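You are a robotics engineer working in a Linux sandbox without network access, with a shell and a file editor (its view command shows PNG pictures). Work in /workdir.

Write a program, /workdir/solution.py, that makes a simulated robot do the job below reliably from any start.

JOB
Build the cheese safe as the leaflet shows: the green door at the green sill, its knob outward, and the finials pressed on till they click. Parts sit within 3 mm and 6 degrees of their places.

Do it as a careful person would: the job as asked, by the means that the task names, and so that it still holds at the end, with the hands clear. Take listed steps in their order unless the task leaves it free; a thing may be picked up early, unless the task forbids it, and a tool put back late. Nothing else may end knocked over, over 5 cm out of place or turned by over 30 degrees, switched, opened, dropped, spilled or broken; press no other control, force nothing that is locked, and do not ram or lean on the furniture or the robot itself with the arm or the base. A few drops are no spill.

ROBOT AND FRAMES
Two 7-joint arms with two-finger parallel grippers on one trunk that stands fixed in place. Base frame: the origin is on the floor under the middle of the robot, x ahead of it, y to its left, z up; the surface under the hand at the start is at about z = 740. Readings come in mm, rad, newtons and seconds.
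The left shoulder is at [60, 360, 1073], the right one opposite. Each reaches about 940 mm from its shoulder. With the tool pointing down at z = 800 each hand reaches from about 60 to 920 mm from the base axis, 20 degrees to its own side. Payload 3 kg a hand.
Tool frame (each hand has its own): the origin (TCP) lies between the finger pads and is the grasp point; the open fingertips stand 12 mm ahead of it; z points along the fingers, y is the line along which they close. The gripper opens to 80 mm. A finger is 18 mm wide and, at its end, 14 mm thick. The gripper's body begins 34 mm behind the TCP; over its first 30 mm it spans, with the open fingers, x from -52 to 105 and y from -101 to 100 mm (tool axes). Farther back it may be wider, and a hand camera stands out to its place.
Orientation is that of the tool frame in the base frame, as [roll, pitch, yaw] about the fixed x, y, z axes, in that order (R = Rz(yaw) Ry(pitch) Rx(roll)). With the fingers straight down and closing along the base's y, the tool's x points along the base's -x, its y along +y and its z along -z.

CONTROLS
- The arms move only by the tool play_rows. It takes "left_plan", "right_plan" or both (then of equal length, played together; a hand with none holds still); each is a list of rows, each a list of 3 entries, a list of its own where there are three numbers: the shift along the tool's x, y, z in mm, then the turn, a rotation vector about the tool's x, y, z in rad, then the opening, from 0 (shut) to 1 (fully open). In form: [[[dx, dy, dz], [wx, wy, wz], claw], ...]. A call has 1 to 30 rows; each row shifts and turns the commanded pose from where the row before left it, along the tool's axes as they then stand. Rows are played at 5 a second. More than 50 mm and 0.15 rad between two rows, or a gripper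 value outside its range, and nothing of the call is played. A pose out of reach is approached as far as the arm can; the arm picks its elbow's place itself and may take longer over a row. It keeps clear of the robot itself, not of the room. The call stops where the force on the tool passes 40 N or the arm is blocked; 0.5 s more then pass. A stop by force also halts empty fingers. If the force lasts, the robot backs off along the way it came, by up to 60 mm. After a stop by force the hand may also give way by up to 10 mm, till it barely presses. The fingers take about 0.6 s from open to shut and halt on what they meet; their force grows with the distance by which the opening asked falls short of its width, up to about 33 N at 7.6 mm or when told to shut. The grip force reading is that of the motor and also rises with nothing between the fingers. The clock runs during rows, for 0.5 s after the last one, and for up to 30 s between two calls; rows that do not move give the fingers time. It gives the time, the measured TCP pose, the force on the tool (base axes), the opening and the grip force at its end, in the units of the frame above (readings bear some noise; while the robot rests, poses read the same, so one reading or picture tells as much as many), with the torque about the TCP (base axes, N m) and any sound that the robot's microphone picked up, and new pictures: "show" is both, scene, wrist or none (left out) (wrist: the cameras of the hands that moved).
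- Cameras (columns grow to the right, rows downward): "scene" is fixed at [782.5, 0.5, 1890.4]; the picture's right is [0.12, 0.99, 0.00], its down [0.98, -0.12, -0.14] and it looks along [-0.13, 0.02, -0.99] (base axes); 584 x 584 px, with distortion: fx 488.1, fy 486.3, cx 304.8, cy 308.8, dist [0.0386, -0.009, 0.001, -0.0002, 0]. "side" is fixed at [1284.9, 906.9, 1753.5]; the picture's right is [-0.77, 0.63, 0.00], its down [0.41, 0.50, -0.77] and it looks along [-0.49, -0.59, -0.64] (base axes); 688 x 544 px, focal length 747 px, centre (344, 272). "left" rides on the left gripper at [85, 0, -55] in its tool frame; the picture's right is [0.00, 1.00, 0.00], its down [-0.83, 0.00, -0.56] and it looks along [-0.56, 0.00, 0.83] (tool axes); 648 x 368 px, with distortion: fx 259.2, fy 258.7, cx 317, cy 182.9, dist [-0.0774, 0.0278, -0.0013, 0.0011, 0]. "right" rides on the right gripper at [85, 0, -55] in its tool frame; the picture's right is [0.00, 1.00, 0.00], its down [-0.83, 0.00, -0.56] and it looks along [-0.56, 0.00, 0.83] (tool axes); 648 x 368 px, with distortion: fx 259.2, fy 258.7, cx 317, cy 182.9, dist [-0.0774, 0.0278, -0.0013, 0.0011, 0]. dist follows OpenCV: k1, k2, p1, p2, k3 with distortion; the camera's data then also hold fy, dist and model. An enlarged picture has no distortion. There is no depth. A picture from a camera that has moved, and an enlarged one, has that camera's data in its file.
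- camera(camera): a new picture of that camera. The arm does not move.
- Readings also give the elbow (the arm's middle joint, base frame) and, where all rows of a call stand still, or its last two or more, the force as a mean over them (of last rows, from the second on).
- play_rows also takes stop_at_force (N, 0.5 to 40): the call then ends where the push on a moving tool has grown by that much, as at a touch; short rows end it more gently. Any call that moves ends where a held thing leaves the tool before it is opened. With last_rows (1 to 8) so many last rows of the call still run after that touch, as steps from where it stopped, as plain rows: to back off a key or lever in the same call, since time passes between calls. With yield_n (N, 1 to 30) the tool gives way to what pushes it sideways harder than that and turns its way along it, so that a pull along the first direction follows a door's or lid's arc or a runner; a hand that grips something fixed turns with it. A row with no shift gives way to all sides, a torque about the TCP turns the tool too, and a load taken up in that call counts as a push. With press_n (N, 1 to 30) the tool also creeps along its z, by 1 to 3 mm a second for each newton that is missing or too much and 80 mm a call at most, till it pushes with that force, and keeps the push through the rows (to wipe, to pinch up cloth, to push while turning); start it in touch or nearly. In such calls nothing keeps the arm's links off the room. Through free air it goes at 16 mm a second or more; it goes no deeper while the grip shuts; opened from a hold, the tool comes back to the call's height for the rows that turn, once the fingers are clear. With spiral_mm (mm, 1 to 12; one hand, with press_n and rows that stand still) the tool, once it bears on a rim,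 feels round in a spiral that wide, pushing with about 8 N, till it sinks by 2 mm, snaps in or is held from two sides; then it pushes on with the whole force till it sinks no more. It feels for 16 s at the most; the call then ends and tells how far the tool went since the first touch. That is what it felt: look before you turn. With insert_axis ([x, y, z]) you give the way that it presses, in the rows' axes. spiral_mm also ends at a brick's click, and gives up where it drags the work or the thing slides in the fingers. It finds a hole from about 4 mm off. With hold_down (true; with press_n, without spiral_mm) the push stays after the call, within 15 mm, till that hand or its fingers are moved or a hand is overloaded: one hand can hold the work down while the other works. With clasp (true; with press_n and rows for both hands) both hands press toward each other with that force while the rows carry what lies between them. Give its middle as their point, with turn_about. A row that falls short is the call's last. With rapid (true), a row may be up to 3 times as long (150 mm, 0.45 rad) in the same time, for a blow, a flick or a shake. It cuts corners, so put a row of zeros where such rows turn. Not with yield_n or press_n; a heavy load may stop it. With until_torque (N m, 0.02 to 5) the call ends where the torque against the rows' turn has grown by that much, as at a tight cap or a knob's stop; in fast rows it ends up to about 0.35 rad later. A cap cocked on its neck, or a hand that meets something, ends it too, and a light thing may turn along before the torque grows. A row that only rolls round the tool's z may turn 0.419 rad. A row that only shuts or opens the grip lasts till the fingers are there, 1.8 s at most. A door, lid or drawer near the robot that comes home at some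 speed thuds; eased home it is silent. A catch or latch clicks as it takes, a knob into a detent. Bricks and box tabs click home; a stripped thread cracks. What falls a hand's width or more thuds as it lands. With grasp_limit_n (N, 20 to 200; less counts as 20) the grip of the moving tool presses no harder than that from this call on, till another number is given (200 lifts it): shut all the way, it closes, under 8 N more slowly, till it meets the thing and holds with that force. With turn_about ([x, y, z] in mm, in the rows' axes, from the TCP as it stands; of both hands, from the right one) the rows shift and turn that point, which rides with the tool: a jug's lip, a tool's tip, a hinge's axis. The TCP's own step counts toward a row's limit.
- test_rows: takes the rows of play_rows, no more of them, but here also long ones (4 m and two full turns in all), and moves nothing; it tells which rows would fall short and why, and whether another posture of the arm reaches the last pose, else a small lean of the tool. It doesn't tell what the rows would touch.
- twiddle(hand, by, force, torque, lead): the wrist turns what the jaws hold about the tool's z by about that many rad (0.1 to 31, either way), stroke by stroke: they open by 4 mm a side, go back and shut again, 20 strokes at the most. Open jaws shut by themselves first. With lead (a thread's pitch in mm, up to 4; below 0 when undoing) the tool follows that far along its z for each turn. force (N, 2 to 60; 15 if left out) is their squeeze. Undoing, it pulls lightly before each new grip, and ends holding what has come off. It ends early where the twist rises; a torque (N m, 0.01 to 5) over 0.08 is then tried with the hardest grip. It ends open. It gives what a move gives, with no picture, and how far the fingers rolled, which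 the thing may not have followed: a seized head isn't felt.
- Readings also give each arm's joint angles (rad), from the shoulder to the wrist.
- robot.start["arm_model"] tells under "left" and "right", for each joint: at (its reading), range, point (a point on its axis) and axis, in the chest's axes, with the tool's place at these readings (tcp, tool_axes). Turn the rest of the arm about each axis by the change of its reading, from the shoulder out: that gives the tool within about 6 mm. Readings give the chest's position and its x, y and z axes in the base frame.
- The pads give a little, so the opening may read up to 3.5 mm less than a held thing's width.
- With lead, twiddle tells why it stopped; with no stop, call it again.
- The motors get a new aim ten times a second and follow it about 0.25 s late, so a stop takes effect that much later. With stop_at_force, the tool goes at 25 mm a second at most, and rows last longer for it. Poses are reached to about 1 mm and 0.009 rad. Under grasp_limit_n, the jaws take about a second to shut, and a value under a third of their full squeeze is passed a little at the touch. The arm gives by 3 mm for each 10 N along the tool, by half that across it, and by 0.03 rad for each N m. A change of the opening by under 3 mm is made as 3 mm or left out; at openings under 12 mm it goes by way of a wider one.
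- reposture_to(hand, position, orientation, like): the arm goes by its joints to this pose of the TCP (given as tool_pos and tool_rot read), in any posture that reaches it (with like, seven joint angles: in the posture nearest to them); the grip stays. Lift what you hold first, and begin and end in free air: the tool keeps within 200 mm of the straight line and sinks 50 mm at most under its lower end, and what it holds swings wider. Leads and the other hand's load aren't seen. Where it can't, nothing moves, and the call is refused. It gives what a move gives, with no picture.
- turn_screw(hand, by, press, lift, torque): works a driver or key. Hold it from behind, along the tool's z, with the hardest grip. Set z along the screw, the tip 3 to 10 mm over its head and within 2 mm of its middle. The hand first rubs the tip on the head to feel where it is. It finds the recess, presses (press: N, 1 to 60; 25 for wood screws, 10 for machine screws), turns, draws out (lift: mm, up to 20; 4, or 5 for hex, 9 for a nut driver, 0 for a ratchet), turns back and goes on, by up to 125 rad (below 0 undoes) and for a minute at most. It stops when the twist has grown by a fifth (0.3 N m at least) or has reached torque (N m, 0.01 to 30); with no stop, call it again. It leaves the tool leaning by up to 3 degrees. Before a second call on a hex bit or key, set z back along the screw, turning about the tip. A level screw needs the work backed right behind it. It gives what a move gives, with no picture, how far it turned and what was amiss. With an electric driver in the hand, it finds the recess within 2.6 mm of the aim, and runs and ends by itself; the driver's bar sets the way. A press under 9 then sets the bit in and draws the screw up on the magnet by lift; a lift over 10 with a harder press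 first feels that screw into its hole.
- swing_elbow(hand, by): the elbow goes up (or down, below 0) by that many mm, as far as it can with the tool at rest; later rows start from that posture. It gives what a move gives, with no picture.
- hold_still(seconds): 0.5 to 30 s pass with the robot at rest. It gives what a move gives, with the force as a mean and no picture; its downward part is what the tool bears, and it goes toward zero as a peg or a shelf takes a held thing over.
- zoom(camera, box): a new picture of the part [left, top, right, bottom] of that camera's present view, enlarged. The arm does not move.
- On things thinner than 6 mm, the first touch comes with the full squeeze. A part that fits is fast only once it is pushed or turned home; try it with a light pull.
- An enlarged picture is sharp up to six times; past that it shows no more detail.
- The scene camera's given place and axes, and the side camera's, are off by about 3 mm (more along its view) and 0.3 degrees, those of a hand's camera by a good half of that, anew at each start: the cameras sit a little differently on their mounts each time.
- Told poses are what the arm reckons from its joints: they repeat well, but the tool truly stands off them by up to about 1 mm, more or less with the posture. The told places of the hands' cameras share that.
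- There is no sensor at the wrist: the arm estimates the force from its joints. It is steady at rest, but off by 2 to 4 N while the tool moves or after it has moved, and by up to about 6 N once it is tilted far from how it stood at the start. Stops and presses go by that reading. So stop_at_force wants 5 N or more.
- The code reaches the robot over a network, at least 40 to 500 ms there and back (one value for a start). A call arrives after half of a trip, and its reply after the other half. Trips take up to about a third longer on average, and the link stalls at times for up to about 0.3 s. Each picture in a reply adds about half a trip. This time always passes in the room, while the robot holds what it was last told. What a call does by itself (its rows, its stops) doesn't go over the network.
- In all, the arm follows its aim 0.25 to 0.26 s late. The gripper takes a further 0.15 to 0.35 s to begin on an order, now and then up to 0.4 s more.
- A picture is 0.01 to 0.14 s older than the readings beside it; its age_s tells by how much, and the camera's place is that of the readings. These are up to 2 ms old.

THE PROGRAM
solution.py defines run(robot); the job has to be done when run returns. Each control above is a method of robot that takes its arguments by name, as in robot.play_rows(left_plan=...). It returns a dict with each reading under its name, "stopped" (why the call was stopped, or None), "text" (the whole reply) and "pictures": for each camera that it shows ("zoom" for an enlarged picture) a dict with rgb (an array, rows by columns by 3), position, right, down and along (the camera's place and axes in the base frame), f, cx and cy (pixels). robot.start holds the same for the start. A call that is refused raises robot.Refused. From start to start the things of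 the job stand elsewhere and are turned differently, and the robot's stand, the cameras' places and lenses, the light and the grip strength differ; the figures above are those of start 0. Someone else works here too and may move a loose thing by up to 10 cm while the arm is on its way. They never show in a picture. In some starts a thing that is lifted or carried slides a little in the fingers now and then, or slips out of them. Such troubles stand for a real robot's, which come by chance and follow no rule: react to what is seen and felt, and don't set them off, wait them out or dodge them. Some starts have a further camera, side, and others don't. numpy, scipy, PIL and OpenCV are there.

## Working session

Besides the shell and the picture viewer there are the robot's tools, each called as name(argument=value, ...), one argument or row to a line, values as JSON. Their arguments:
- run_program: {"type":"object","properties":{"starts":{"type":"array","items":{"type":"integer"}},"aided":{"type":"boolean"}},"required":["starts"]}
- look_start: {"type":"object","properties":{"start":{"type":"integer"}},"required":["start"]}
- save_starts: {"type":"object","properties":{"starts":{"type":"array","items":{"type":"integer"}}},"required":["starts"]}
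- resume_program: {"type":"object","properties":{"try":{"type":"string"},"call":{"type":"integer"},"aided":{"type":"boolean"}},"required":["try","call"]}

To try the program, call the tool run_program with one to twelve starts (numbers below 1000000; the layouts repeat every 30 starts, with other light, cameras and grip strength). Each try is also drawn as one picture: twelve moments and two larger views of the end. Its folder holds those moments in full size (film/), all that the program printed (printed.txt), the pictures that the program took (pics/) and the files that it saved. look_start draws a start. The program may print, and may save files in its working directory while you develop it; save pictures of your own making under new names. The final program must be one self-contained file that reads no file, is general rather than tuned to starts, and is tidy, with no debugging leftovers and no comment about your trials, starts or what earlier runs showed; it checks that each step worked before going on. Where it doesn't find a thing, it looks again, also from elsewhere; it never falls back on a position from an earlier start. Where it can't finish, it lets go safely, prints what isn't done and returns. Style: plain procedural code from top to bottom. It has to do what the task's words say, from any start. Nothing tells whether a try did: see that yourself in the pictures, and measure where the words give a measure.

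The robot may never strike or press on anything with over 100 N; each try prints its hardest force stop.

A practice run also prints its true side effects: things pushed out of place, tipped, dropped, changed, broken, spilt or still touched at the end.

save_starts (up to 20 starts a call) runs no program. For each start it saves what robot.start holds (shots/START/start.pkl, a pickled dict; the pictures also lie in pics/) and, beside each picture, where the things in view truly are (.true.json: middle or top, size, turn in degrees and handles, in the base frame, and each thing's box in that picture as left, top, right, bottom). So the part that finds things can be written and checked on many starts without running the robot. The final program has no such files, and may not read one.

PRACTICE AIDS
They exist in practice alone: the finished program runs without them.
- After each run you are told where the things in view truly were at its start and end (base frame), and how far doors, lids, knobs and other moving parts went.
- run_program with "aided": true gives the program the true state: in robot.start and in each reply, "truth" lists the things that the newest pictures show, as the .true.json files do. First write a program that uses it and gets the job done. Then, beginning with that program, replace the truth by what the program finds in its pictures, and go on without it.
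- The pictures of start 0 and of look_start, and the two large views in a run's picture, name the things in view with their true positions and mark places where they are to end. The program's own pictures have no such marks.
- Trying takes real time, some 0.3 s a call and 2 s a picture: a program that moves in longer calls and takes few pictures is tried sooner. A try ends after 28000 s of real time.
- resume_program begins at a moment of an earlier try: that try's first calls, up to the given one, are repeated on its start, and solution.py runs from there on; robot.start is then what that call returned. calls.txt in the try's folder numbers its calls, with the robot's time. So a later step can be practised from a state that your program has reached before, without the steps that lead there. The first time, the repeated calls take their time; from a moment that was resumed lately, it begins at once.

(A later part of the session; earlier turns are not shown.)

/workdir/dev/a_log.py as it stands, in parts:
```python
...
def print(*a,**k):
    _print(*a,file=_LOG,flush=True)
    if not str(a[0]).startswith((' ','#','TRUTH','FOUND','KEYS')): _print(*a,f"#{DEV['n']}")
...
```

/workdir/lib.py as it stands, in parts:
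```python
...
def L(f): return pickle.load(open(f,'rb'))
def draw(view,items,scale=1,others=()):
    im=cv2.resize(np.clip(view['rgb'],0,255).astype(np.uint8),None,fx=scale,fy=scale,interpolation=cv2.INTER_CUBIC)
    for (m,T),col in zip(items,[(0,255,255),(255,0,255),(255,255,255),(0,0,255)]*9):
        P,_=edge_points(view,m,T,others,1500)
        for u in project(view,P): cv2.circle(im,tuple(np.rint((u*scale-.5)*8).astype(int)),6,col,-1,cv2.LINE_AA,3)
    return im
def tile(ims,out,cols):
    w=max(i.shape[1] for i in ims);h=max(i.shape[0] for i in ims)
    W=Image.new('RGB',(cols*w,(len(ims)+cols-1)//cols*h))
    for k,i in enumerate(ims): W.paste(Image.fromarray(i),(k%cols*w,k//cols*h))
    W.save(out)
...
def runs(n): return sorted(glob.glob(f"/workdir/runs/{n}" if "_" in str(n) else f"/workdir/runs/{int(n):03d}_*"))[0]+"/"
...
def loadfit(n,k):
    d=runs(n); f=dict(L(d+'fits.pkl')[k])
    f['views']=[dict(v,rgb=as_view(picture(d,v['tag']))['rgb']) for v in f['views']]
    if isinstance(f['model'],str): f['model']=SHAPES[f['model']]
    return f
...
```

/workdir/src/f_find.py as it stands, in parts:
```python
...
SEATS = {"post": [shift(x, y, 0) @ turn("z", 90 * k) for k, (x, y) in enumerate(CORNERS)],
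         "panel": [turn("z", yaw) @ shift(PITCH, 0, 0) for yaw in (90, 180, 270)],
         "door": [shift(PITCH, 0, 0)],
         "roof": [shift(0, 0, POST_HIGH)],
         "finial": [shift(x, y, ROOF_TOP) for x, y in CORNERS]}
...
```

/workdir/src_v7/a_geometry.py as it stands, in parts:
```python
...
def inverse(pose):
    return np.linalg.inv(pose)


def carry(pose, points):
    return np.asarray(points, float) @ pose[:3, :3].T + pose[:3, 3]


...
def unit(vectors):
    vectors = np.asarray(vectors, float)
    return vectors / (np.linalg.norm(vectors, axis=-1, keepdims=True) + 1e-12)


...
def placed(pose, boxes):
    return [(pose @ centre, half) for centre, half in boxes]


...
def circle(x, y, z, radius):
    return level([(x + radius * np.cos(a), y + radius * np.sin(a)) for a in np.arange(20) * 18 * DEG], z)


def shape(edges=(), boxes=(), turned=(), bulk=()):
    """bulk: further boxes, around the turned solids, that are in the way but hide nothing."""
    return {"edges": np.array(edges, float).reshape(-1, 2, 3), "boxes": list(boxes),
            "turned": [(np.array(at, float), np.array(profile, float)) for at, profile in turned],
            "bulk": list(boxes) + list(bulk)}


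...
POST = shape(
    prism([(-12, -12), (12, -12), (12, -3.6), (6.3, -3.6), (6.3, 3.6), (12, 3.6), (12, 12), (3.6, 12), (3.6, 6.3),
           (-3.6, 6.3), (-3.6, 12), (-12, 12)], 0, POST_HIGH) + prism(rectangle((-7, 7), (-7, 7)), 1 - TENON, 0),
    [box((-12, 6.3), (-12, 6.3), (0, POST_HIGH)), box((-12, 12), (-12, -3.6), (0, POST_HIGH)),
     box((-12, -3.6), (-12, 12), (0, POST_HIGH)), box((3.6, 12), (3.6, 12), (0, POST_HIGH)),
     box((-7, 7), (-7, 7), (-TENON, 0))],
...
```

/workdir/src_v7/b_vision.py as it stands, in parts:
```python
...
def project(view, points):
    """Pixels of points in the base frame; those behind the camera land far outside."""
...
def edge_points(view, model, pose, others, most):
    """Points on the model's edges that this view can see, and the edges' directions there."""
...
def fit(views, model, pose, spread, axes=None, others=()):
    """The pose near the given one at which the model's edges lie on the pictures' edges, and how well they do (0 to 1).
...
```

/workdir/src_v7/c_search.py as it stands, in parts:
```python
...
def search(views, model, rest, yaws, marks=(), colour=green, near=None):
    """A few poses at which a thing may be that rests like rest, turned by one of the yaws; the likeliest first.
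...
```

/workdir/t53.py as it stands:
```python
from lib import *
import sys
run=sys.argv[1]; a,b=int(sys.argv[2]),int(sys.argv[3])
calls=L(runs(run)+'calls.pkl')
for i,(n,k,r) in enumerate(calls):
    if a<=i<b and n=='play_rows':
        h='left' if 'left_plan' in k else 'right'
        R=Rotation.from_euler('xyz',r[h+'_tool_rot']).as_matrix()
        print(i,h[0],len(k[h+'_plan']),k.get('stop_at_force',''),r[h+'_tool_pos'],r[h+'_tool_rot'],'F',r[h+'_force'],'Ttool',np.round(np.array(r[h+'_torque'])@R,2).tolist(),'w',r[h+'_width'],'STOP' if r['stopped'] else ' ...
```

```bash
cd /workdir && cat t30.py; grep -n "LOWER panel\|LOWER door" -B5 runs/034_start23/log.txt | grep -v "true#" | cut -c1-170 | head -60
```

```text
from lib import *
import sys
ims=[]
for a in sys.argv[2:]:
    n,k=a.split(':'); f=loadfit(n,int(k))
    for v in f['views'][-1:]: ims.append(draw(v,[(f['model'],f['result'])],float(sys.argv[1]),f['others']))
tile(ims,'pics/a.png',2)
111-    PROBE panel 3 piv-0.0 | off-3 left1.2 [0.5, 1.7]>[-0.1, -0.3] n1 | b-0 T-0.17 [-0.2, -0.3] ; b-0 T0.51 [0.3, 0.2]
112-    fit53 comb [50] s0.57 d[-0.2, -0.2, -0.5] r[-0.0, 0.0, 0.0] -> [660.5, 79.5, 763.5] y-177.0 l0.0
113-    fit54 comb [51] s0.50 d[2.4, 1.7, 1.8] r[0.0, 0.0, -0.0] -> [658.2, 77.6, 765.3] y-177.0 l0.0
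114-    fit55 panelH [50, 51] s0.46 d[-0.6, -0.1, 0.1] r[0.1, -0.2, -0.0] -> [657.2, 159.4, 956.9] y-87.1 l0.3
116:    LOWER panel 3 (0, 0) False trim 0.3>0.3 n0 catch True b-9 dz-6
117-    fit56 comb [52] s0.56 d[0.0, 0.2, -0.6] r[-0.0, 0.0, 0.0] -> [660.5, 79.3, 763.4] y-176.9 l0.0
118-    fit57 comb [53] s0.53 d[2.2, 2.2, 1.3] r[0.0, 0.0, -0.0] -> [658.4, 77.0, 764.7] y-176.9 l0.0
119-    fit58 panelH [52, 53] s0.49 d[0.2, -0.3, 0.1] r[-0.1, -0.0, 0.1] -> [655.9, 159.2, 963.3] y-87.1 l0.1
121-    #241 r [633.0, 159.2, 894.0] F[0.5, 0.1, 2.6] w5.6 {'stop_at_force': 8} | stopped in row 6 (right hand): TOUCH
122:    LOWER panel 3 (0, 0) True trim 0.6>0.8 n3 catch False b0 dz-17
--
162-    PROBE panel 1 piv0.0 | off-3 left0.5 [-0.3, 0.8]>[0.3, 0.1] n1 | b-1 T-0.09 [0.3, 0.1] ; b-1 T-0.05 [1.1, 0.8]
163-    fit86 comb [73] s0.64 d[0.1, -0.0, 0.5] r[0.0, -0.0, 0.0] -> [659.5, 77.5, 764.5] y-177.5 l0.0
164-    fit87 comb [74] s0.47 d[0.7, -2.7, -0.4] r[-0.0, 0.0, 0.0] -> [658.7, 80.2, 764.0] y-177.5 l0.0
165-    fit88 panelH [73, 74] s0.55 d[0.1, 0.0, -0.6] r[0.1, -0.1, 0.0] -> [740.1, 81.3, 957.4] y-177.6 l0.2
167:    LOWER panel 1 (0, 0) False trim 0.5>0.3 n2 catch True b-12 dz-5
--
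170-    fit90 comb [76] s0.51 d[0.7, -2.7, -0.1] r[-0.0, 0.0, 0.0] -> [658.5, 79.9, 764.2] y-177.5 l0.0
171-    fit91 panelH [75, 76] s0.51 d[0.1, -0.0, 0.2] r[0.0, -0.2, -0.0] -> [738.8, 81.3, 964.2] y-177.1 l0.3
174-    #357 l [739.5, 103.4, 875.7] F[-1.0, -0.9, -0.3] w1.9 {'stop_at_force': 8} | stopped in row 6 (left hand): TOUCH
175:    LOWER panel 1 (0, 0) True trim 1.9>0.4 n3 catch False b0 dz-16
--
217-    fit120 comb [97] s0.52 d[0.9, 2.1, 0.2] r[0.0, 0.0, -0.0] -> [659.5, 77.4, 764.1] y-177.2 l0.0
218-    fit121 panelH [96, 97] s0.51 d[-0.3, -0.1, 0.2] r[-0.1, 0.1, -0.0] -> [664.3, 0.1, 956.9] y-87.1 l0.1
221-    #460 r [639.9, -1.8, 877.4] F[-0.2, -1.5, 1.1] w1.9 {'stop_at_force': 8} | stopped in row 5 (right hand): TOUCH
222:    LOWER panel 2 (0, 0) True trim 0.5>0.1 n3 catch False b3 dz-16
--
264-    PROBE door piv-0.2 | off-3 left0.4 [0.8, -0.1]>[-0.3, -0.1] n2 | b1 T-0.02 [-0.0, 0.0] ; b-1 T-0.00 [-0.8, -0.9]
265-    fit149 comb [117] s0.55 d[-0.1, 0.1, -0.1] r[0.0, -0.0, 0.0] -> [658.6, 78.5, 763.9] y-177.2 l0.0
266-    fit150 comb [118] s0.54 d[-0.6, 0.9, 0.5] r[0.0, 0.0, -0.0] -> [659.2, 77.6, 764.4] y-177.2 l0.0
267-    fit151 doorH [117, 118] s0.49 d[0.2, -0.3, 0.1] r[0.2, 0.3, -0.0] -> [578.8, 73.9, 957.2] y-177.2 l0.3
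268-    #562 r [580.5, 51.7, 1017.6] F[-0.9, -1.3, 1.9] w1.9 {'stop_at_force': 8} | stopped in row 3 (right hand): TOUCH
269:    LOWER door (0, 0) False trim 1.2>0.4 n2 catch False b-3 dz-6
--
272-    fit154 doorH [119, 120] s0.47 d[-0.1, -0.0, -0.5] r[0.1, 0.1, 0.0] -> [579.1, 74.4, 963.7] y-177.1 l0.5
276-    #574 r [581.3, 51.2, 1017.6] F[-0.2, 0.4, 1.5] w1.9 {'stop_at_force': 8} | stopped in row 3 (right hand): TOUCH
277:    LOWER door (0, 0) False trim 0.9>0.7 n3 catch False b-7 dz-6
--
280-    fit156 comb [122] s0.54 d[-0.6, 1.1, 0.3] r[0.0, 0.0, -0.0] -> [659.2, 77.5, 764.5] y-177.3 l0.0
281-    fit157 doorH [121, 122] s0.52 d[-0.1, 0.1, -0.3] r[0.1, -0.1, -0.0] -> [578.0, 73.7, 970.9] y-177.5 l0.6
284-    #585 r [578.2, 50.5, 878.7] F[-0.2, -2.8, 1.3] w1.9 {'stop_at_force': 8} | stopped in row 5 (right hand): TOUCH
285:    LOWER door (1.5, 0) True trim 1.5>0.2 n1 catch False b2 dz-16
```

```bash
cd /workdir && python - <<'E'
from lib import *
calls=L(runs('034_start23')+'calls.pkl')
idx=[i for i,(n,k,r) in enumerate(calls) if r.get('right_tool_pos') in ([580.5, 51.7, 1017.6],)]
print(idx)
E
python t53.py 034_start23 543 578 | cut -c1-200
```

```text
[553]
543 r 2  [583.5, 50.0, 1039.8] [-3.11, -0.251, -1.533] F [-0.5, -1.1, -1.1] Ttool [-0.06, -0.1, -0.06] w 1.9 
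544 r 3  [579.6, 49.4, 1072.3] [-3.11, -0.251, -1.533] F [-1.7, -0.7, -1.0] Ttool [0.01, -0.06, -0.04] w 1.9 
547 r 14 10 [580.5, 49.2, 1022.6] [-3.11, -0.251, -1.533] F [-0.4, -1.1, 0.5] Ttool [-0.23, -0.12, -0.05] w 1.9 
548 r 7  [579.1, 49.6, 1023.0] [-3.11, -0.251, -1.533] F [-0.2, -1.4, 0.3] Ttool [-0.1, -0.11, -0.05] w 1.9 
549 r 7  [579.2, 50.3, 1023.0] [-3.11, -0.251, -1.533] F [-0.4, -0.1, 0.6] Ttool [-0.14, 0.07, 0.05] w 1.9 
550 r 5 8 [579.4, 50.8, 1017.8] [-3.108, -0.251, -1.533] F [-0.2, -0.9, 3.5] Ttool [-0.14, 0.06, 0.05] w 1.9 
551 r 3 8 [579.7, 51.3, 1017.6] [-3.11, -0.25, -1.532] F [-1.0, -2.0, 10.3] Ttool [-0.01, 0.01, 0.09] w 1.9 
552 r 3 8 [579.3, 51.2, 1017.5] [-3.107, -0.248, -1.532] F [-1.5, -1.8, 17.5] Ttool [-0.01, 0.08, 0.08] w 1.9 
553 r 30 8 [580.5, 51.7, 1017.6] [-3.11, -0.244, -1.533] F [-0.9, -1.3, 1.9] Ttool [-0.13, -0.09, 0.08] w 1.9 STOP
554 r 3  [578.8, 49.8, 1028.6] [-3.11, -0.242, -1.533] F [-1.3, -1.6, -0.5] Ttool [-0.03, -0.22, 0.02] w 1.9 
555 r 4  [579.9, 50.1, 1078.4] [-3.112, -0.253, -1.531] F [-0.5, -1.9, -0.2] Ttool [-0.08, -0.13, -0.05] w 1.9 
558 r 16 10 [579.9, 50.5, 1022.9] [-3.121, -0.251, -1.528] F [-0.5, -1.5, 0.0] Ttool [-0.13, -0.16, -0.09] w 1.9 
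559 r 6  [580.5, 49.8, 1022.9] [-3.121, -0.251, -1.528] F [-0.3, -1.3, 1.2] Ttool [-0.17, -0.2, 0.0] w 1.9 
560 r 7  [580.5, 49.8, 1022.9] [-3.121, -0.251, -1.528] F [-0.2, -0.7, -0.1] Ttool [-0.11, -0.01, 0.03] w 1.9 
561 r 6  [580.5, 50.3, 1023.3] [-3.12, -0.251, -1.538] F [-0.9, -0.2, 0.7] Ttool [-0.09, 0.07, 0.09] w 1.9 
562 r 5 8 [580.8, 50.8, 1017.7] [-3.119, -0.244, -1.538] F [-1.4, -1.4, 5.2] Ttool [-0.13, -0.16, -0.04] w 1.9 
563 r 3 8 [581.1, 50.7, 1017.7] [-3.117, -0.246, -1.538] F [-1.9, -0.8, 11.0] Ttool [-0.13, -0.05, -0.04] w 1.9 
564 r 3 8 [581.3, 51.2, 1017.7] [-3.112, -0.244, -1.539] F [-1.9, -1.2, 17.2] Ttool [-0.14, 0.04, -0.07] w 1.9 
565 r 30 8 [581.3, 51.2, 1017.6] [-3.108, -0.244, -1.539] F [-0.2, 0.4, 1.5] Ttool [-0.22, 0.09, -0.12] w 1.9 STOP
566 r 3  [580.3, 50.6, 1029.0] [-3.119, -0.251, -1.536] F [0.0, -0.9, -1.2] Ttool [-0.14, -0.05, 0.11] w 1.9 
567 r 4  [580.3, 48.9, 1085.3] [-3.126, -0.25, -1.534] F [-0.3, -2.1, 0.2] Ttool [-0.06, -0.2, -0.06] w 1.9 
570 r 17 10 [578.1, 49.1, 1022.6] [-3.126, -0.248, -1.534] F [-0.7, -1.1, 0.1] Ttool [-0.06, -0.11, -0.0] w 1.9 
571 r 6  [579.4, 49.8, 1022.9] [-3.126, -0.248, -1.534] F [-1.0, -0.7, 1.1] Ttool [-0.06, -0.07, 0.01] w 1.9 
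572 r 5 8 [579.5, 49.8, 1014.9] [-3.126, -0.248, -1.534] F [-0.2, -0.8, 0.2] Ttool [-0.12, -0.1, 0.03] w 1.9 
573 r 3 8 [579.2, 50.7, 1010.8] [-3.126, -0.25, -1.526] F [-0.7, -0.6, -0.3] Ttool [-0.04, 0.01, -0.11] w 1.9 
574 r 3 8 [578.8, 50.1, 1006.9] [-3.126, -0.25, -1.526] F [0.4, 0.4, 1.3] Ttool [-0.15, 0.05, -0.04] w 1.9 
575 r 30 8 [578.1, 51.1, 888.7] [-3.124, -0.253, -1.526] F [-0.4, -2.3, 1.0] Ttool [-0.03, 0.01, -0.09] w 1.9 
576 r 6 8 [578.2, 50.5, 878.7] [-3.124, -0.25, -1.527] F [-0.2, -2.8, 1.3] Ttool [-0.05, -0.29, 0.1] w 1.9 STOP
577 r 2  [577.7, 51.0, 878.9] [-3.123, -0.252, -1.527] F [-0.2, 0.4, 0.4] Ttool [-0.19, -0.07, 0.12] w 46.2 
```

```bash
cd /workdir && cat > t55.py <<'E'
from lib import *
import re,sys
for run in sys.argv[1:]:
    calls=L(runs(run)+'calls.pkl'); lines=[l for l in open(runs(run)+'log.txt') if 'PROBE' in l or ('LOWER' in l and ('panel' in l or 'door' in l) and 'catch' in l)]
    ev=[]
    for i,(n,k,r) in enumerate(calls):
        if n=='play_rows' and k.get('stop_at_force')==8:
            h='left' if 'left_plan' in k else 'right'; rows=np.array([x[0] for x in k[h+'_plan']])
            if abs(np.linalg.norm(rows.sum(0))-8)<0.01 and r[h+'_width']<8 and len(rows) in (5,6):
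                p=calls[i-1][2]; seq=[r]
                if calls[i+1][1].get('stop_at_force')==8 and len(calls[i+1][1][h+'_plan'])<=4: seq.append(calls[i+1][2])
                ev.append((p[h+'_tool_pos'][2]-seq[-1][h+'_tool_pos'][2], 8+4*(len(seq)-1), p[h+'_tool_pos'][2]-seq[0][h+'_tool_pos'][2],seq[-1][h+'_force'][2]-p[h+'_force'][2],h))
    print(run,len(ev),len(lines))
    cur=None; out={}
    for k,(e,l) in enumerate(zip(ev,lines)):
        if 'PROBE' not in l: continue
        m=re.search(r'PROBE (\w+ ?\d?) piv(\S+) \| off(\S+) .*?n\d \| b(\S+) T\S+ \[(\S+), (\S+)\]',l)
        nxt=re.search(r'piv(\S+)',lines[k+1]) if k+1<len(lines) else None
        bs=[int(x) for x in re.findall(r' b(-?\d+)',l)]
        lat=float(m[3])+(float(m[5])+float(m[6]))/2
        bad=e[1]-e[0]>1.3 or max(map(abs,bs))>7 or (nxt and abs(float(nxt[1]))>1)
        out.setdefault(m[1].strip()+' '+e[4][0],[]).append((lat,f"{lat:+.1f}"+(f"X({e[1]-e[0]:.0f},b{bs[-1]},p{nxt[1] if nxt else '?'})" if bad else f"ok({e[1]-e[0]:.1f})")))
    for n,v in out.items(): print('  ',n,' '.join(x for _,x in sorted(v)))
E
python t55.py 034_start9 034_start23 034_start20 034_start16
```

```text
034_start9 36 36
   panel 3 r -2.7X(8,b-3,p?) -2.1X(4,b-1,p-0.0) -1.6X(6,b4,p3.1) -1.4X(3,b-14,p-0.6) +0.7ok(-0.1) +1.8X(6,b3,p4.8) +3.0X(7,b1,p0.4) +3.3X(8,b-4,p-0.0)
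   panel 2 r -3.9X(8,b-2,p?) -3.7X(9,b0,p0.1) -2.1X(4,b5,p0.1) -0.2ok(-0.3) +1.0ok(-0.5) +1.1ok(0.2) +1.7ok(0.4) +2.8X(5,b-2,p-0.1)
   panel 1 r -3.5X(7,b-2,p?) -3.0X(8,b0,p-0.1) -2.6X(8,b0,p0.2) -0.6ok(0.8) +0.6ok(0.7) +1.2X(3,b-11,p-1.9) +1.4X(3,b-10,p-0.3) +2.7X(8,b-3,p-0.0)
   door r -3.4X(7,b2,p?) -2.6X(5,b14,p1.2) -2.2X(7,b1,p-0.3) -1.2X(3,b-2,p-0.1) +1.2ok(0.0) +1.5X(3,b11,p0.3) +2.0X(3,b-8,p-3.9) +2.5X(8,b4,p0.2)
034_start23 40 40
   panel 3 r -3.2X(7,b0,p?) -2.4ok(-0.2) -2.0ok(-0.1) -0.9ok(-0.1) +1.2X(8,b-2,p-0.1) +1.4X(3,b-12,p-0.8) +2.7X(7,b0,p-0.0) +3.7X(8,b0,p-0.0)
   panel 1 l -2.8X(7,b-1,p?) -2.3X(8,b-1,p0.1) -1.7X(7,b-2,p-0.1) -0.3X(4,b-14,p-0.1) +1.1ok(0.8) +2.3X(7,b12,p0.4) +3.3X(7,b-2,p-0.1) +3.5X(7,b-2,p0.0)
   panel 2 r -2.6X(7,b-2,p?) -2.1ok(-0.1) -1.6ok(0.2) -1.1ok(0.0) +1.1ok(-0.1) +1.8X(8,b-4,p0.3) +2.3X(7,b-2,p0.1) +3.6X(5,b-5,p0.0)
   door r -3.1X(7,b0,p0.4) -3.0X(6,b-1,p?) -2.6X(7,b-9,p0.3) -2.0X(7,b-2,p0.1) +0.2X(3,b-12,p0.2) +2.0ok(0.7) +2.1ok(0.0) +2.6ok(0.3)
034_start20 36 36
   panel 1 r -3.8X(5,b0,p?) -2.4X(8,b1,p0.2) -2.0ok(0.3) -1.5ok(0.3) +0.8X(8,b7,p0.5) +0.9X(4,b-14,p-0.8) +1.1X(8,b0,p0.0) +2.9X(8,b-3,p-0.1)
   panel 2 r -3.0X(5,b-2,p?) -2.0X(5,b0,p-0.1) -1.2X(5,b0,p0.1) -0.8X(7,b4,p0.9) +0.9ok(0.3) +2.3X(4,b-13,p-0.3) +2.3X(8,b4,p1.2) +3.2X(8,b-1,p0.4)
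   panel 3 r -3.8X(5,b0,p?) -2.9X(4,b0,p0.1) -2.0X(4,b5,p-0.0) -0.8ok(-0.2) +1.4ok(-0.3) +1.5X(2,b-12,p-0.4) +1.9ok(0.2) +2.5X(4,b0,p0.1)
   door r -2.9X(7,b0,p0.5) -2.5X(5,b0,p?) -1.7X(5,b0,p0.2) -0.1X(4,b5,p0.4) +0.4ok(-0.2) +1.6ok(-0.1) +3.4X(3,b-14,p-0.4) +3.8X(8,b0,p0.2)
034_start16 18 18
   panel 2 r -3.1X(4,b9,p?) -2.5X(4,b12,p4.4) -0.8ok(0.3) -0.6ok(0.5) -0.1ok(0.5) +1.0ok(0.7) +1.7X(4,b0,p0.1) +2.9X(1,b-7,p-3.3)
   panel 3 r -3.8X(5,b2,p?) -2.4X(2,b7,p7.3) -1.5ok(0.2) -1.3X(1,b-9,p-0.5) +0.8ok(-0.1) +0.8X(7,b4,p0.2) +1.8X(5,b0,p0.2) +2.5X(2,b-11,p-0.5)
```

```bash
cd /workdir && cat > t56.py <<'E'
from lib import *
import re,sys
CENTRE={'034_start9':[0.2,0.8,0,0.3],'034_start23':[-1.3,1.0,-0.5,2.0],'034_start20':[-1.5,0.7,0.3,1.2],'034_start16':[0,-0.4]}
def cases(run):
    fits=L(runs(run)+'fits.pkl'); lines=open(runs(run)+'log.txt').read().split('\n'); out={}
    last=None
    for l in lines:
        m=re.match(r'\s+fit(\d+) (panel|door)H',l)
        if m: last=int(m[1])
        m=re.match(r'\s+PROBE (panel \d|door)',l)
        if m: out.setdefault(m[1],[]).append(last)
    return out
def top(z0):
    edges=[]
    for e in POST['edges']:
        if e[:,2].max()>z0: edges.append(np.column_stack([e[:,:2],np.maximum(e[:,2],z0)]))
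    return shape(edges,POST['boxes'],POST['turned'])
if __name__=='__main__':
  for run in CENTRE:
    for (name,ks),c in zip(cases(run).items(),CENTRE[run]):
        res=[]
        for k in ks[:4]:
            ff=loadfit(run,k-2); fp=loadfit(run,k); own=fp['views'][0]; P=fp['result']; Fl=ff['result']; T=fp['axes']
            side=unit(T[:3,1]*[1,1,0]); ends=carry(P,[(0,-73,0),(0,73,0)]); ends=ends[np.argsort(-ends@T[:3,0])]   # near, far
            P2,s=fit([own],fp['model'],P,(3,1.5,2,1,1,1),T,fp['others'])
            dP=(carry(P2@inverse(P),ends)-ends)@side
            dQ=[];ss=[]
            for e in ends:
                Q=min((Fl@S for S in SEATS['post']),key=lambda Q:np.linalg.norm((Q[:3,3]-e)[:2]))
                others=[b for b in placed(Fl,ff['model']['boxes']) if np.linalg.norm((b[0][:3,3]-Q[:3,3])[:2])>20]
                Q2,s2=fit([ff['views'][-1]],top(110),Q,(3,3,0,0,0,2),None,others); dQ.append((Q2[:3,3]-Q[:3,3])@side); ss.append(s2)
            res.append([*dP,*dQ,*ss,(ends[0]-T[:3,3])@side])
        r=np.array(res); print(run[4:],name,'centre',c,'| dPanel',r[:,:2].mean(0).round(1),'dPosts',r[:,2:4].mean(0).round(1),'±',r[:,2:4].std(0).round(1),'s',r[:,4:6].mean(0).round(2),'pred',(r[:,2:4]-r[:,:2]).mean(0).round(1),'near-off',r[:,6].mean().round(1))
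E
python t56.py
```

```text
start9 panel 3 centre 0.2 | dPanel [-0.  -0.3] dPosts [-0.   0.2] ± [0.  0.3] s [0.58 0.01] pred [0.  0.5] near-off -0.0
start9 panel 2 centre 0.8 | dPanel [-0.1 -0.6] dPosts [0. 0.] ± [0.1 0. ] s [0.73 0.  ] pred [0.1 0.6] near-off -0.7
start9 panel 1 centre 0 | dPanel [0.1 0.6] dPosts [0. 0.] ± [0. 0.] s [0.72 0.  ] pred [-0.1 -0.6] near-off -0.7
start9 door centre 0.3 | dPanel [-0.1 -0.2] dPosts [0.2 0. ] ± [0. 0.] s [0.75 0.  ] pred [0.2 0.2] near-off -0.3
start23 panel 3 centre -1.3 | dPanel [0. 0.] dPosts [-0.1  0. ] ± [0. 0.] s [0.67 0.  ] pred [-0.2 -0. ] near-off -0.1
start23 panel 1 centre 1.0 | dPanel [-0.  -1.4] dPosts [0.1 0. ] ± [0.1 0. ] s [0.71 0.  ] pred [0.1 1.4] near-off -0.5
start23 panel 2 centre -0.5 | dPanel [-0. -0.] dPosts [-0.9 -0.1] ± [0.1 0.2] s [0.74 0.28] pred [-0.8 -0.1] near-off -0.0
start23 door centre 2.0 | dPanel [-1.5 -1.9] dPosts [-1.3  0. ] ± [0.1 0. ] s [0.77 0.  ] pred [0.2 1.9] near-off 0.4
start20 panel 1 centre -1.5 | dPanel [0.3 0.8] dPosts [-0.  0.] ± [0. 0.] s [0.72 0.  ] pred [-0.3 -0.8] near-off -1.4
start20 panel 2 centre 0.7 | dPanel [-0.  -0.2] dPosts [0.7 0. ] ± [0.1 0. ] s [0.69 0.  ] pred [0.7 0.2] near-off 0.0
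start20 panel 3 centre 0.3 | dPanel [-0.2 -0.5] dPosts [-0.  -0.8] ± [0.  1.4] s [0.64 0.02] pred [ 0.2 -0.3] near-off -1.2
start20 door centre 1.2 | dPanel [0.1 0.4] dPosts [1.1 0. ] ± [0.5 0. ] s [0.69 0.  ] pred [ 1.  -0.4] near-off -0.1
start16 panel 2 centre 0 | dPanel [0.1 0.2] dPosts [-0.2  0. ] ± [0. 0.] s [0.69 0.  ] pred [-0.3 -0.2] near-off 0.1
start16 panel 3 centre -0.4 | dPanel [-0.1 -0.3] dPosts [-0.2  0. ] ± [0.1 0. ] s [0.65 0.  ] pred [-0.1  0.3] near-off -0.0
```

```bash
cd /workdir && grep -n "plan panel 1" -A32 runs/034_start16/log.txt | head -48 | cut -c1-210; grep -n "40 N\|passed\|force on the tool" runs/034_start16/log.txt runs/034_start20/log.txt | cut -c1-250
```

```text
102:#196 t397 plan panel 1: right c1.1 to set_in [613.0, 8.0] h112 tilt 0/0 yaw 90/2 q[-0.0, -0.1, -0.0, 2.2, -0.0, 1.1, -1.7] w2
103-    fit42 panel* [56] s0.41 d[-1.3, -0.8, 0.0] r[-0.0, 0.0, -0.1] -> [565.0, -385.0, 752.0] y0.2 l0.0
104-    fit43 comb [57] s0.54 d[-0.4, 2.3, -0.0] r[0.0, 0.0, -0.0] -> [637.5, -69.0, 764.0] y1.5 l0.0
105-    fit44 comb [58] s0.59 d[1.5, -2.8, -0.1] r[0.0, -0.0, -0.0] -> [639.0, -71.7, 763.9] y1.5 l0.0
106-    fit45 panelH [57, 58] s0.22 d[1.0, 0.2, -2.4] r[0.7, -2.3, 0.3] -> [639.0, 8.4, 958.7] y-88.4 l2.4
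107-Taking stock again: the panel 1 is not where it was
108-    fit46 comb [59] s0.58 d[-1.8, -0.8, -0.8] r[-0.0, 0.0, 0.0] -> [669.3, -344.5, 739.2] y0.3 l0.0
109-    fit47 comb [60] s0.57 d[0.1, -2.4, 1.1] r[0.0, -0.0, -0.0] -> [669.4, -346.9, 740.3] y0.3 l0.0
110-    fit48 panelH [59, 60] s0.26 d[-2.1, -0.5, -2.4] r[0.6, 9.8, -0.2] -> [567.8, -402.7, 945.7] y0.2 l10.1
111-SLID panel #214 s0.26 d[-2.1, -0.5, -2.4] r[0.6, 9.8, -0.2]
112-Taking stock again: the panel 1 is not where it was
113-    #216 r [567.1, -408.0, 926.8] F[0.4, 0.2, -0.8] w1.9 {'stop_at_force': 6} | stopped in row 6 (right hand): TOUCH
114-    fit49 comb* [61, 62, 63, 64, 65, 66] s0.37 d[0.9, -2.6, -0.1] r[0.0, -0.0, -0.2] -> [638.4, -71.5, 763.9] y1.3 l0.0
115-    fit50 comb* [61, 62, 63, 64, 65, 66] s0.42 d[1.4, 0.3, 0.3] r[0.0, -0.0, -0.0] -> [670.7, -344.1, 739.5] y0.3 l0.0
116-    fit51 comb* [61, 62, 63, 64, 65, 66] s0.37 d[-0.1, -0.9, 0.8] r[0.0, -0.0, 0.0] -> [668.9, 205.3, 740.8] y0.1 l0.0
117-    fit52 panel* [67, 68] s0.23 d[1.3, -1.8, -2.2] r[0.0, -8.7, 0.1] -> [567.2, -386.4, 749.8] y0.3 l8.7
118-    fit53 panel* [69, 70] s0.23 d[-5.3, 6.5, 27.1] r[-0.5, -0.7, 0.6] -> [646.6, -146.1, 791.1] y-88.1 l0.9
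119-    fit54 panel* [71, 72] s0.29 d[1.1, -4.8, 27.3] r[0.1, -0.2, -0.1] -> [557.3, -68.6, 791.3] y-178.8 l0.2
120-TRUTH at stock floor [639, -72, 752] 91; post [557, 6, 842] -89; post [721, -150, 842] 92; post [717, 10, 842] -179; post [561, -154, 842] 1; door [781, -385, 821] 90; panel [705, -385, 821] 90; panel [635,
121-FOUND floor [638.4, -71.5, 764.0] y1.3 l0.0; roof [639.1, 204.9, 762.0] y0.1 l0.0; rack [670.7, -344.1, 740.0] y0.3 l0.0; board [668.9, 205.3, 740.0] y0.1 l0.0; leaflet [406.3, 224.6, 740.0] y-0.5 l0.0; fin
122-    finial_in [75, 76] [788.0, 114.0, 767.0] ([787.9, 114.2, 770.2], [0.02, 0.03, 1.0])
123:#256 t516 plan panel 1: right c0.9 to set_in [559.0, -96.0] h112 tilt 8/8 yaw 91/91 q[0.3, 0.1, 0.3, 1.9, -0.2, 1.2, -1.0] w2
124-    fit55 panel* [77] s0.19 d[-11.0, -1.1, -0.8] r[0.2, -7.0, -1.5] -> [554.7, -69.5, 791.0] y179.7 l6.8
125-Taking stock again: the panel 1 is not where it was
126-    fit56 comb* [78, 79, 80, 81, 82, 83] s0.38 d[0.1, -0.2, -0.2] r[-0.0, -0.0, 0.1] -> [638.5, -71.7, 763.8] y1.4 l0.0
127-    fit57 comb* [78, 79, 80, 81, 82, 83] s0.42 d[0.3, 0.5, 0.2] r[-0.0, -0.0, 0.1] -> [670.9, -343.6, 740.2] y0.3 l0.0
128-    fit58 comb* [78, 79, 80, 81, 82, 83] s0.35 d[0.1, 0.6, 0.8] r[-0.0, -0.0, -0.0] -> [669.0, 205.9, 740.8] y0.1 l0.0
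129-    fit59 panel* [84, 85] s0.17 d[3.4, -3.7, -0.3] r[0.5, 6.8, -0.1] -> [555.0, -70.0, 763.7] y-178.7 l6.8
130-    fit60 panel* [86, 87] s0.24 d[-2.3, -0.1, -0.1] r[0.6, -0.3, -0.9] -> [636.8, 6.0, 763.9] y90.4 l0.7
131-    fit61 panel* [88, 89] s0.22 d[-2.0, 0.1, 24.5] r[-0.5, 0.4, 1.0] -> [640.4, -149.7, 788.5] y-87.6 l0.7
132-    fit62 panel* [90, 91] s0.27 d[-3.1, 2.8, -0.1] r[-1.2, -0.9, -3.2] -> [563.1, -381.4, 751.9] y-2.8 l1.5
133-    fit63 panel* [92, 93] s0.21 d[-0.6, -2.1, 2.1] r[-0.4, 6.6, -0.2] -> [557.8, -66.4, 793.5] y-179.0 l6.4
134-TRUTH at stock floor [639, -72, 752] 91; post [557, 6, 842] -89; post [721, -150, 842] 92; post [717, 10, 842] -179; post [561, -154, 842] 1; door [781, -385, 821] 90; panel [705, -385, 821] 90; panel [635,
135-Taking stock again: the panel 1 was not found
136-    fit64 comb* [96, 97, 98, 99, 100, 101] s0.35 d[-0.2, 0.6, -0.2] r[-0.0, -0.0, 0.1] -> [638.3, -71.1, 763.8] y1.4 l0.0
137-    fit65 comb* [96, 97, 98, 99, 100, 101] s0.39 d[0.1, 0.7, -0.3] r[-0.0, -0.0, -0.2] -> [671.0, -342.9, 739.7] y0.2 l0.0
138-    fit66 comb* [96, 97, 98, 99, 100, 101] s0.37 d[0.1, 0.4, 1.2] r[-0.0, 0.0, -0.0] -> [669.1, 206.3, 741.2] y0.1 l0.0
139-    fit67 panel* [102, 103] s0.19 d[3.4, -0.5, -2.1] r[0.2, -4.4, 0.1] -> [554.9, -72.7, 761.9] y-178.5 l4.4
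140-    fit68 panel* [104, 105] s0.14 d[4.7, -2.4, 0.0] r[0.8, -0.3, -0.7] -> [638.6, 13.7, 764.0] y90.7 l0.9
141-    fit69 panel* [106, 107] s0.24 d[2.0, -1.4, 0.3] r[0.1, 0.1, -1.6] -> [638.9, -153.1, 764.3] y-90.2 l0.2
142-    fit70 panel* [108, 109] s0.34 d[0.1, -2.0, 7.0] r[0.1, -0.8, -0.4] -> [566.3, -385.2, 759.0] y-0.3 l0.8
143-TRUTH at stock floor [639, -72, 752] 91; post [557, 6, 842] -89; post [721, -150, 842] 92; post [717, 10, 842] -179; post [561, -154, 842] 1; door [781, -385, 821] 90; panel [705, -385, 821] 90; panel [635,
144-FOUND floor [638.3, -71.1, 764.0] y1.4 l0.0; roof [639.3, 206.0, 762.0] y-0.0 l0.0; rack [671.0, -342.9, 740.0] y0.2 l0.0; board [669.1, 206.3, 740.0] y0.1 l0.0; leaflet [406.3, 224.6, 740.0] y-0.5 l0.0; fi
145-    finial_in [112, 113] [788.0, 114.0, 767.0] ([787.5, 114.2, 770.2], [0.01, 0.02, 1.0])
146-#339 t708 plan panel 2: right c4.9 to set_in [663.0, -150.0] h129 tilt 0/0 yaw 90/-179 q[-0.0, 0.1, -0.0, 2.0, 0.0, 1.1, -1.7] w6
147-    fit71 panel* [114] s0.50 d[-1.0, -1.7, 0.1] r[0.0, 0.0, 0.0] -> [635.2, -384.7, 752.1] y0.2 l0.0
148-    fit72 comb [115] s0.61 d[1.6, -0.5, -0.6] r[-0.0, -0.0, 0.1] -> [639.9, -71.5, 763.4] y1.6 l0.0
149-    fit73 comb [116] s0.52 d[-1.1, -1.8, -0.3] r[0.0, -0.0, -0.0] -> [638.8, -73.4, 763.2] y1.6 l0.0
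runs/034_start16/log.txt:27:    #29 r [682.8, -60.3, 776.7] F[0.2, 2.1, 1.1] w63.8 {} | stopped in row 3 (right hand): the force on the tool passed its limit at 40 N (the readings are from after the stop); the commanded pose is now the measured one
runs/034_start20/log.txt:26:    #23 r [677.6, 29.7, 776.6] F[-0.7, 0.2, 1.0] w64.0 {} | stopped in row 3 (right hand): the force on the tool passed its limit at 40 N (the readings are from after the stop); the commanded pose is now the measured one
```

```bash
cd /workdir && cat > t57.py <<'E'
from lib import *
import sys
ims=[]
for a in sys.argv[2:]:
    n,k=a.split(':'); f=loadfit(n,int(k))
    for v in f['views']: ims.append(draw(v,[(f['model'],f['result'])],float(sys.argv[1]),f['others']))
tile(ims,'pics/a.png',2)
E
python t57.py 1 034_start16:42 034_start16:45 034_start16:48
```

```text
(no output)
```

View /workdir/pics/a.png

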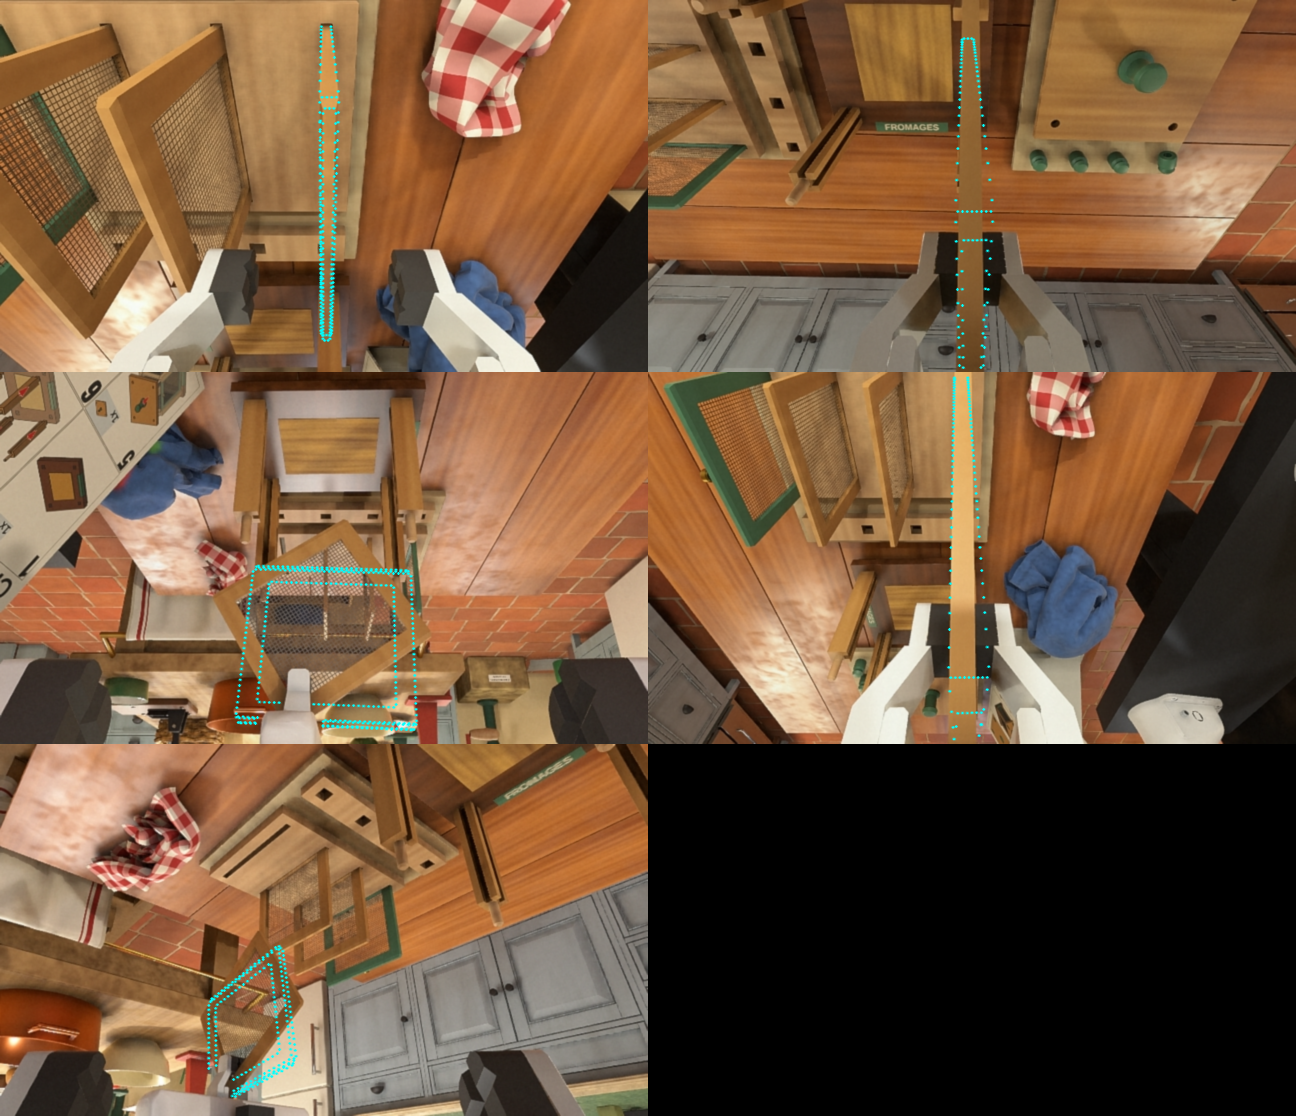

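```bash
cd /workdir && cat > t58.py <<'E'
from t56 import *
ims=[]
for run,k in (('034_start23',151),('034_start23',55),('034_start20',cases('034_start20')['door'][0]),('034_start20',cases('034_start20')['panel 1'][0])):
    ff=loadfit(run,k-2); fp=loadfit(run,k); own=fp['views'][0]
    a=draw(ff['views'][-1],[(ff['model'],ff['result'])],4,ff['others'])
    v=dict(own); v['rgb']=cv2.resize(own['rgb'],None,fx=1,fy=1)
    P,_=edge_points(own,fp['model'],fp['result'],fp['others'],1500)
    for u in project(own,P): cv2.circle(a,tuple(np.rint((u*4-.5)*8).astype(int)),8,(255,0,255),-1,cv2.LINE_AA,3)
    c=int(own['c'][0]*4); ims.append(a[:900,c-220:c+220]); print(own['size'],own['f'],own['c'])
tile(ims,'pics/a.png',4)
E
python t58.py
```

```text
[648 372] [358.1 358.1] [314.8 104.7]
[648 372] [257.3 257.3] [325.2 179.8]
[648 372] [297.3 297.3] [329.7 149.4]
[648 372] [295.4 295.4] [329.7 150.8]
```

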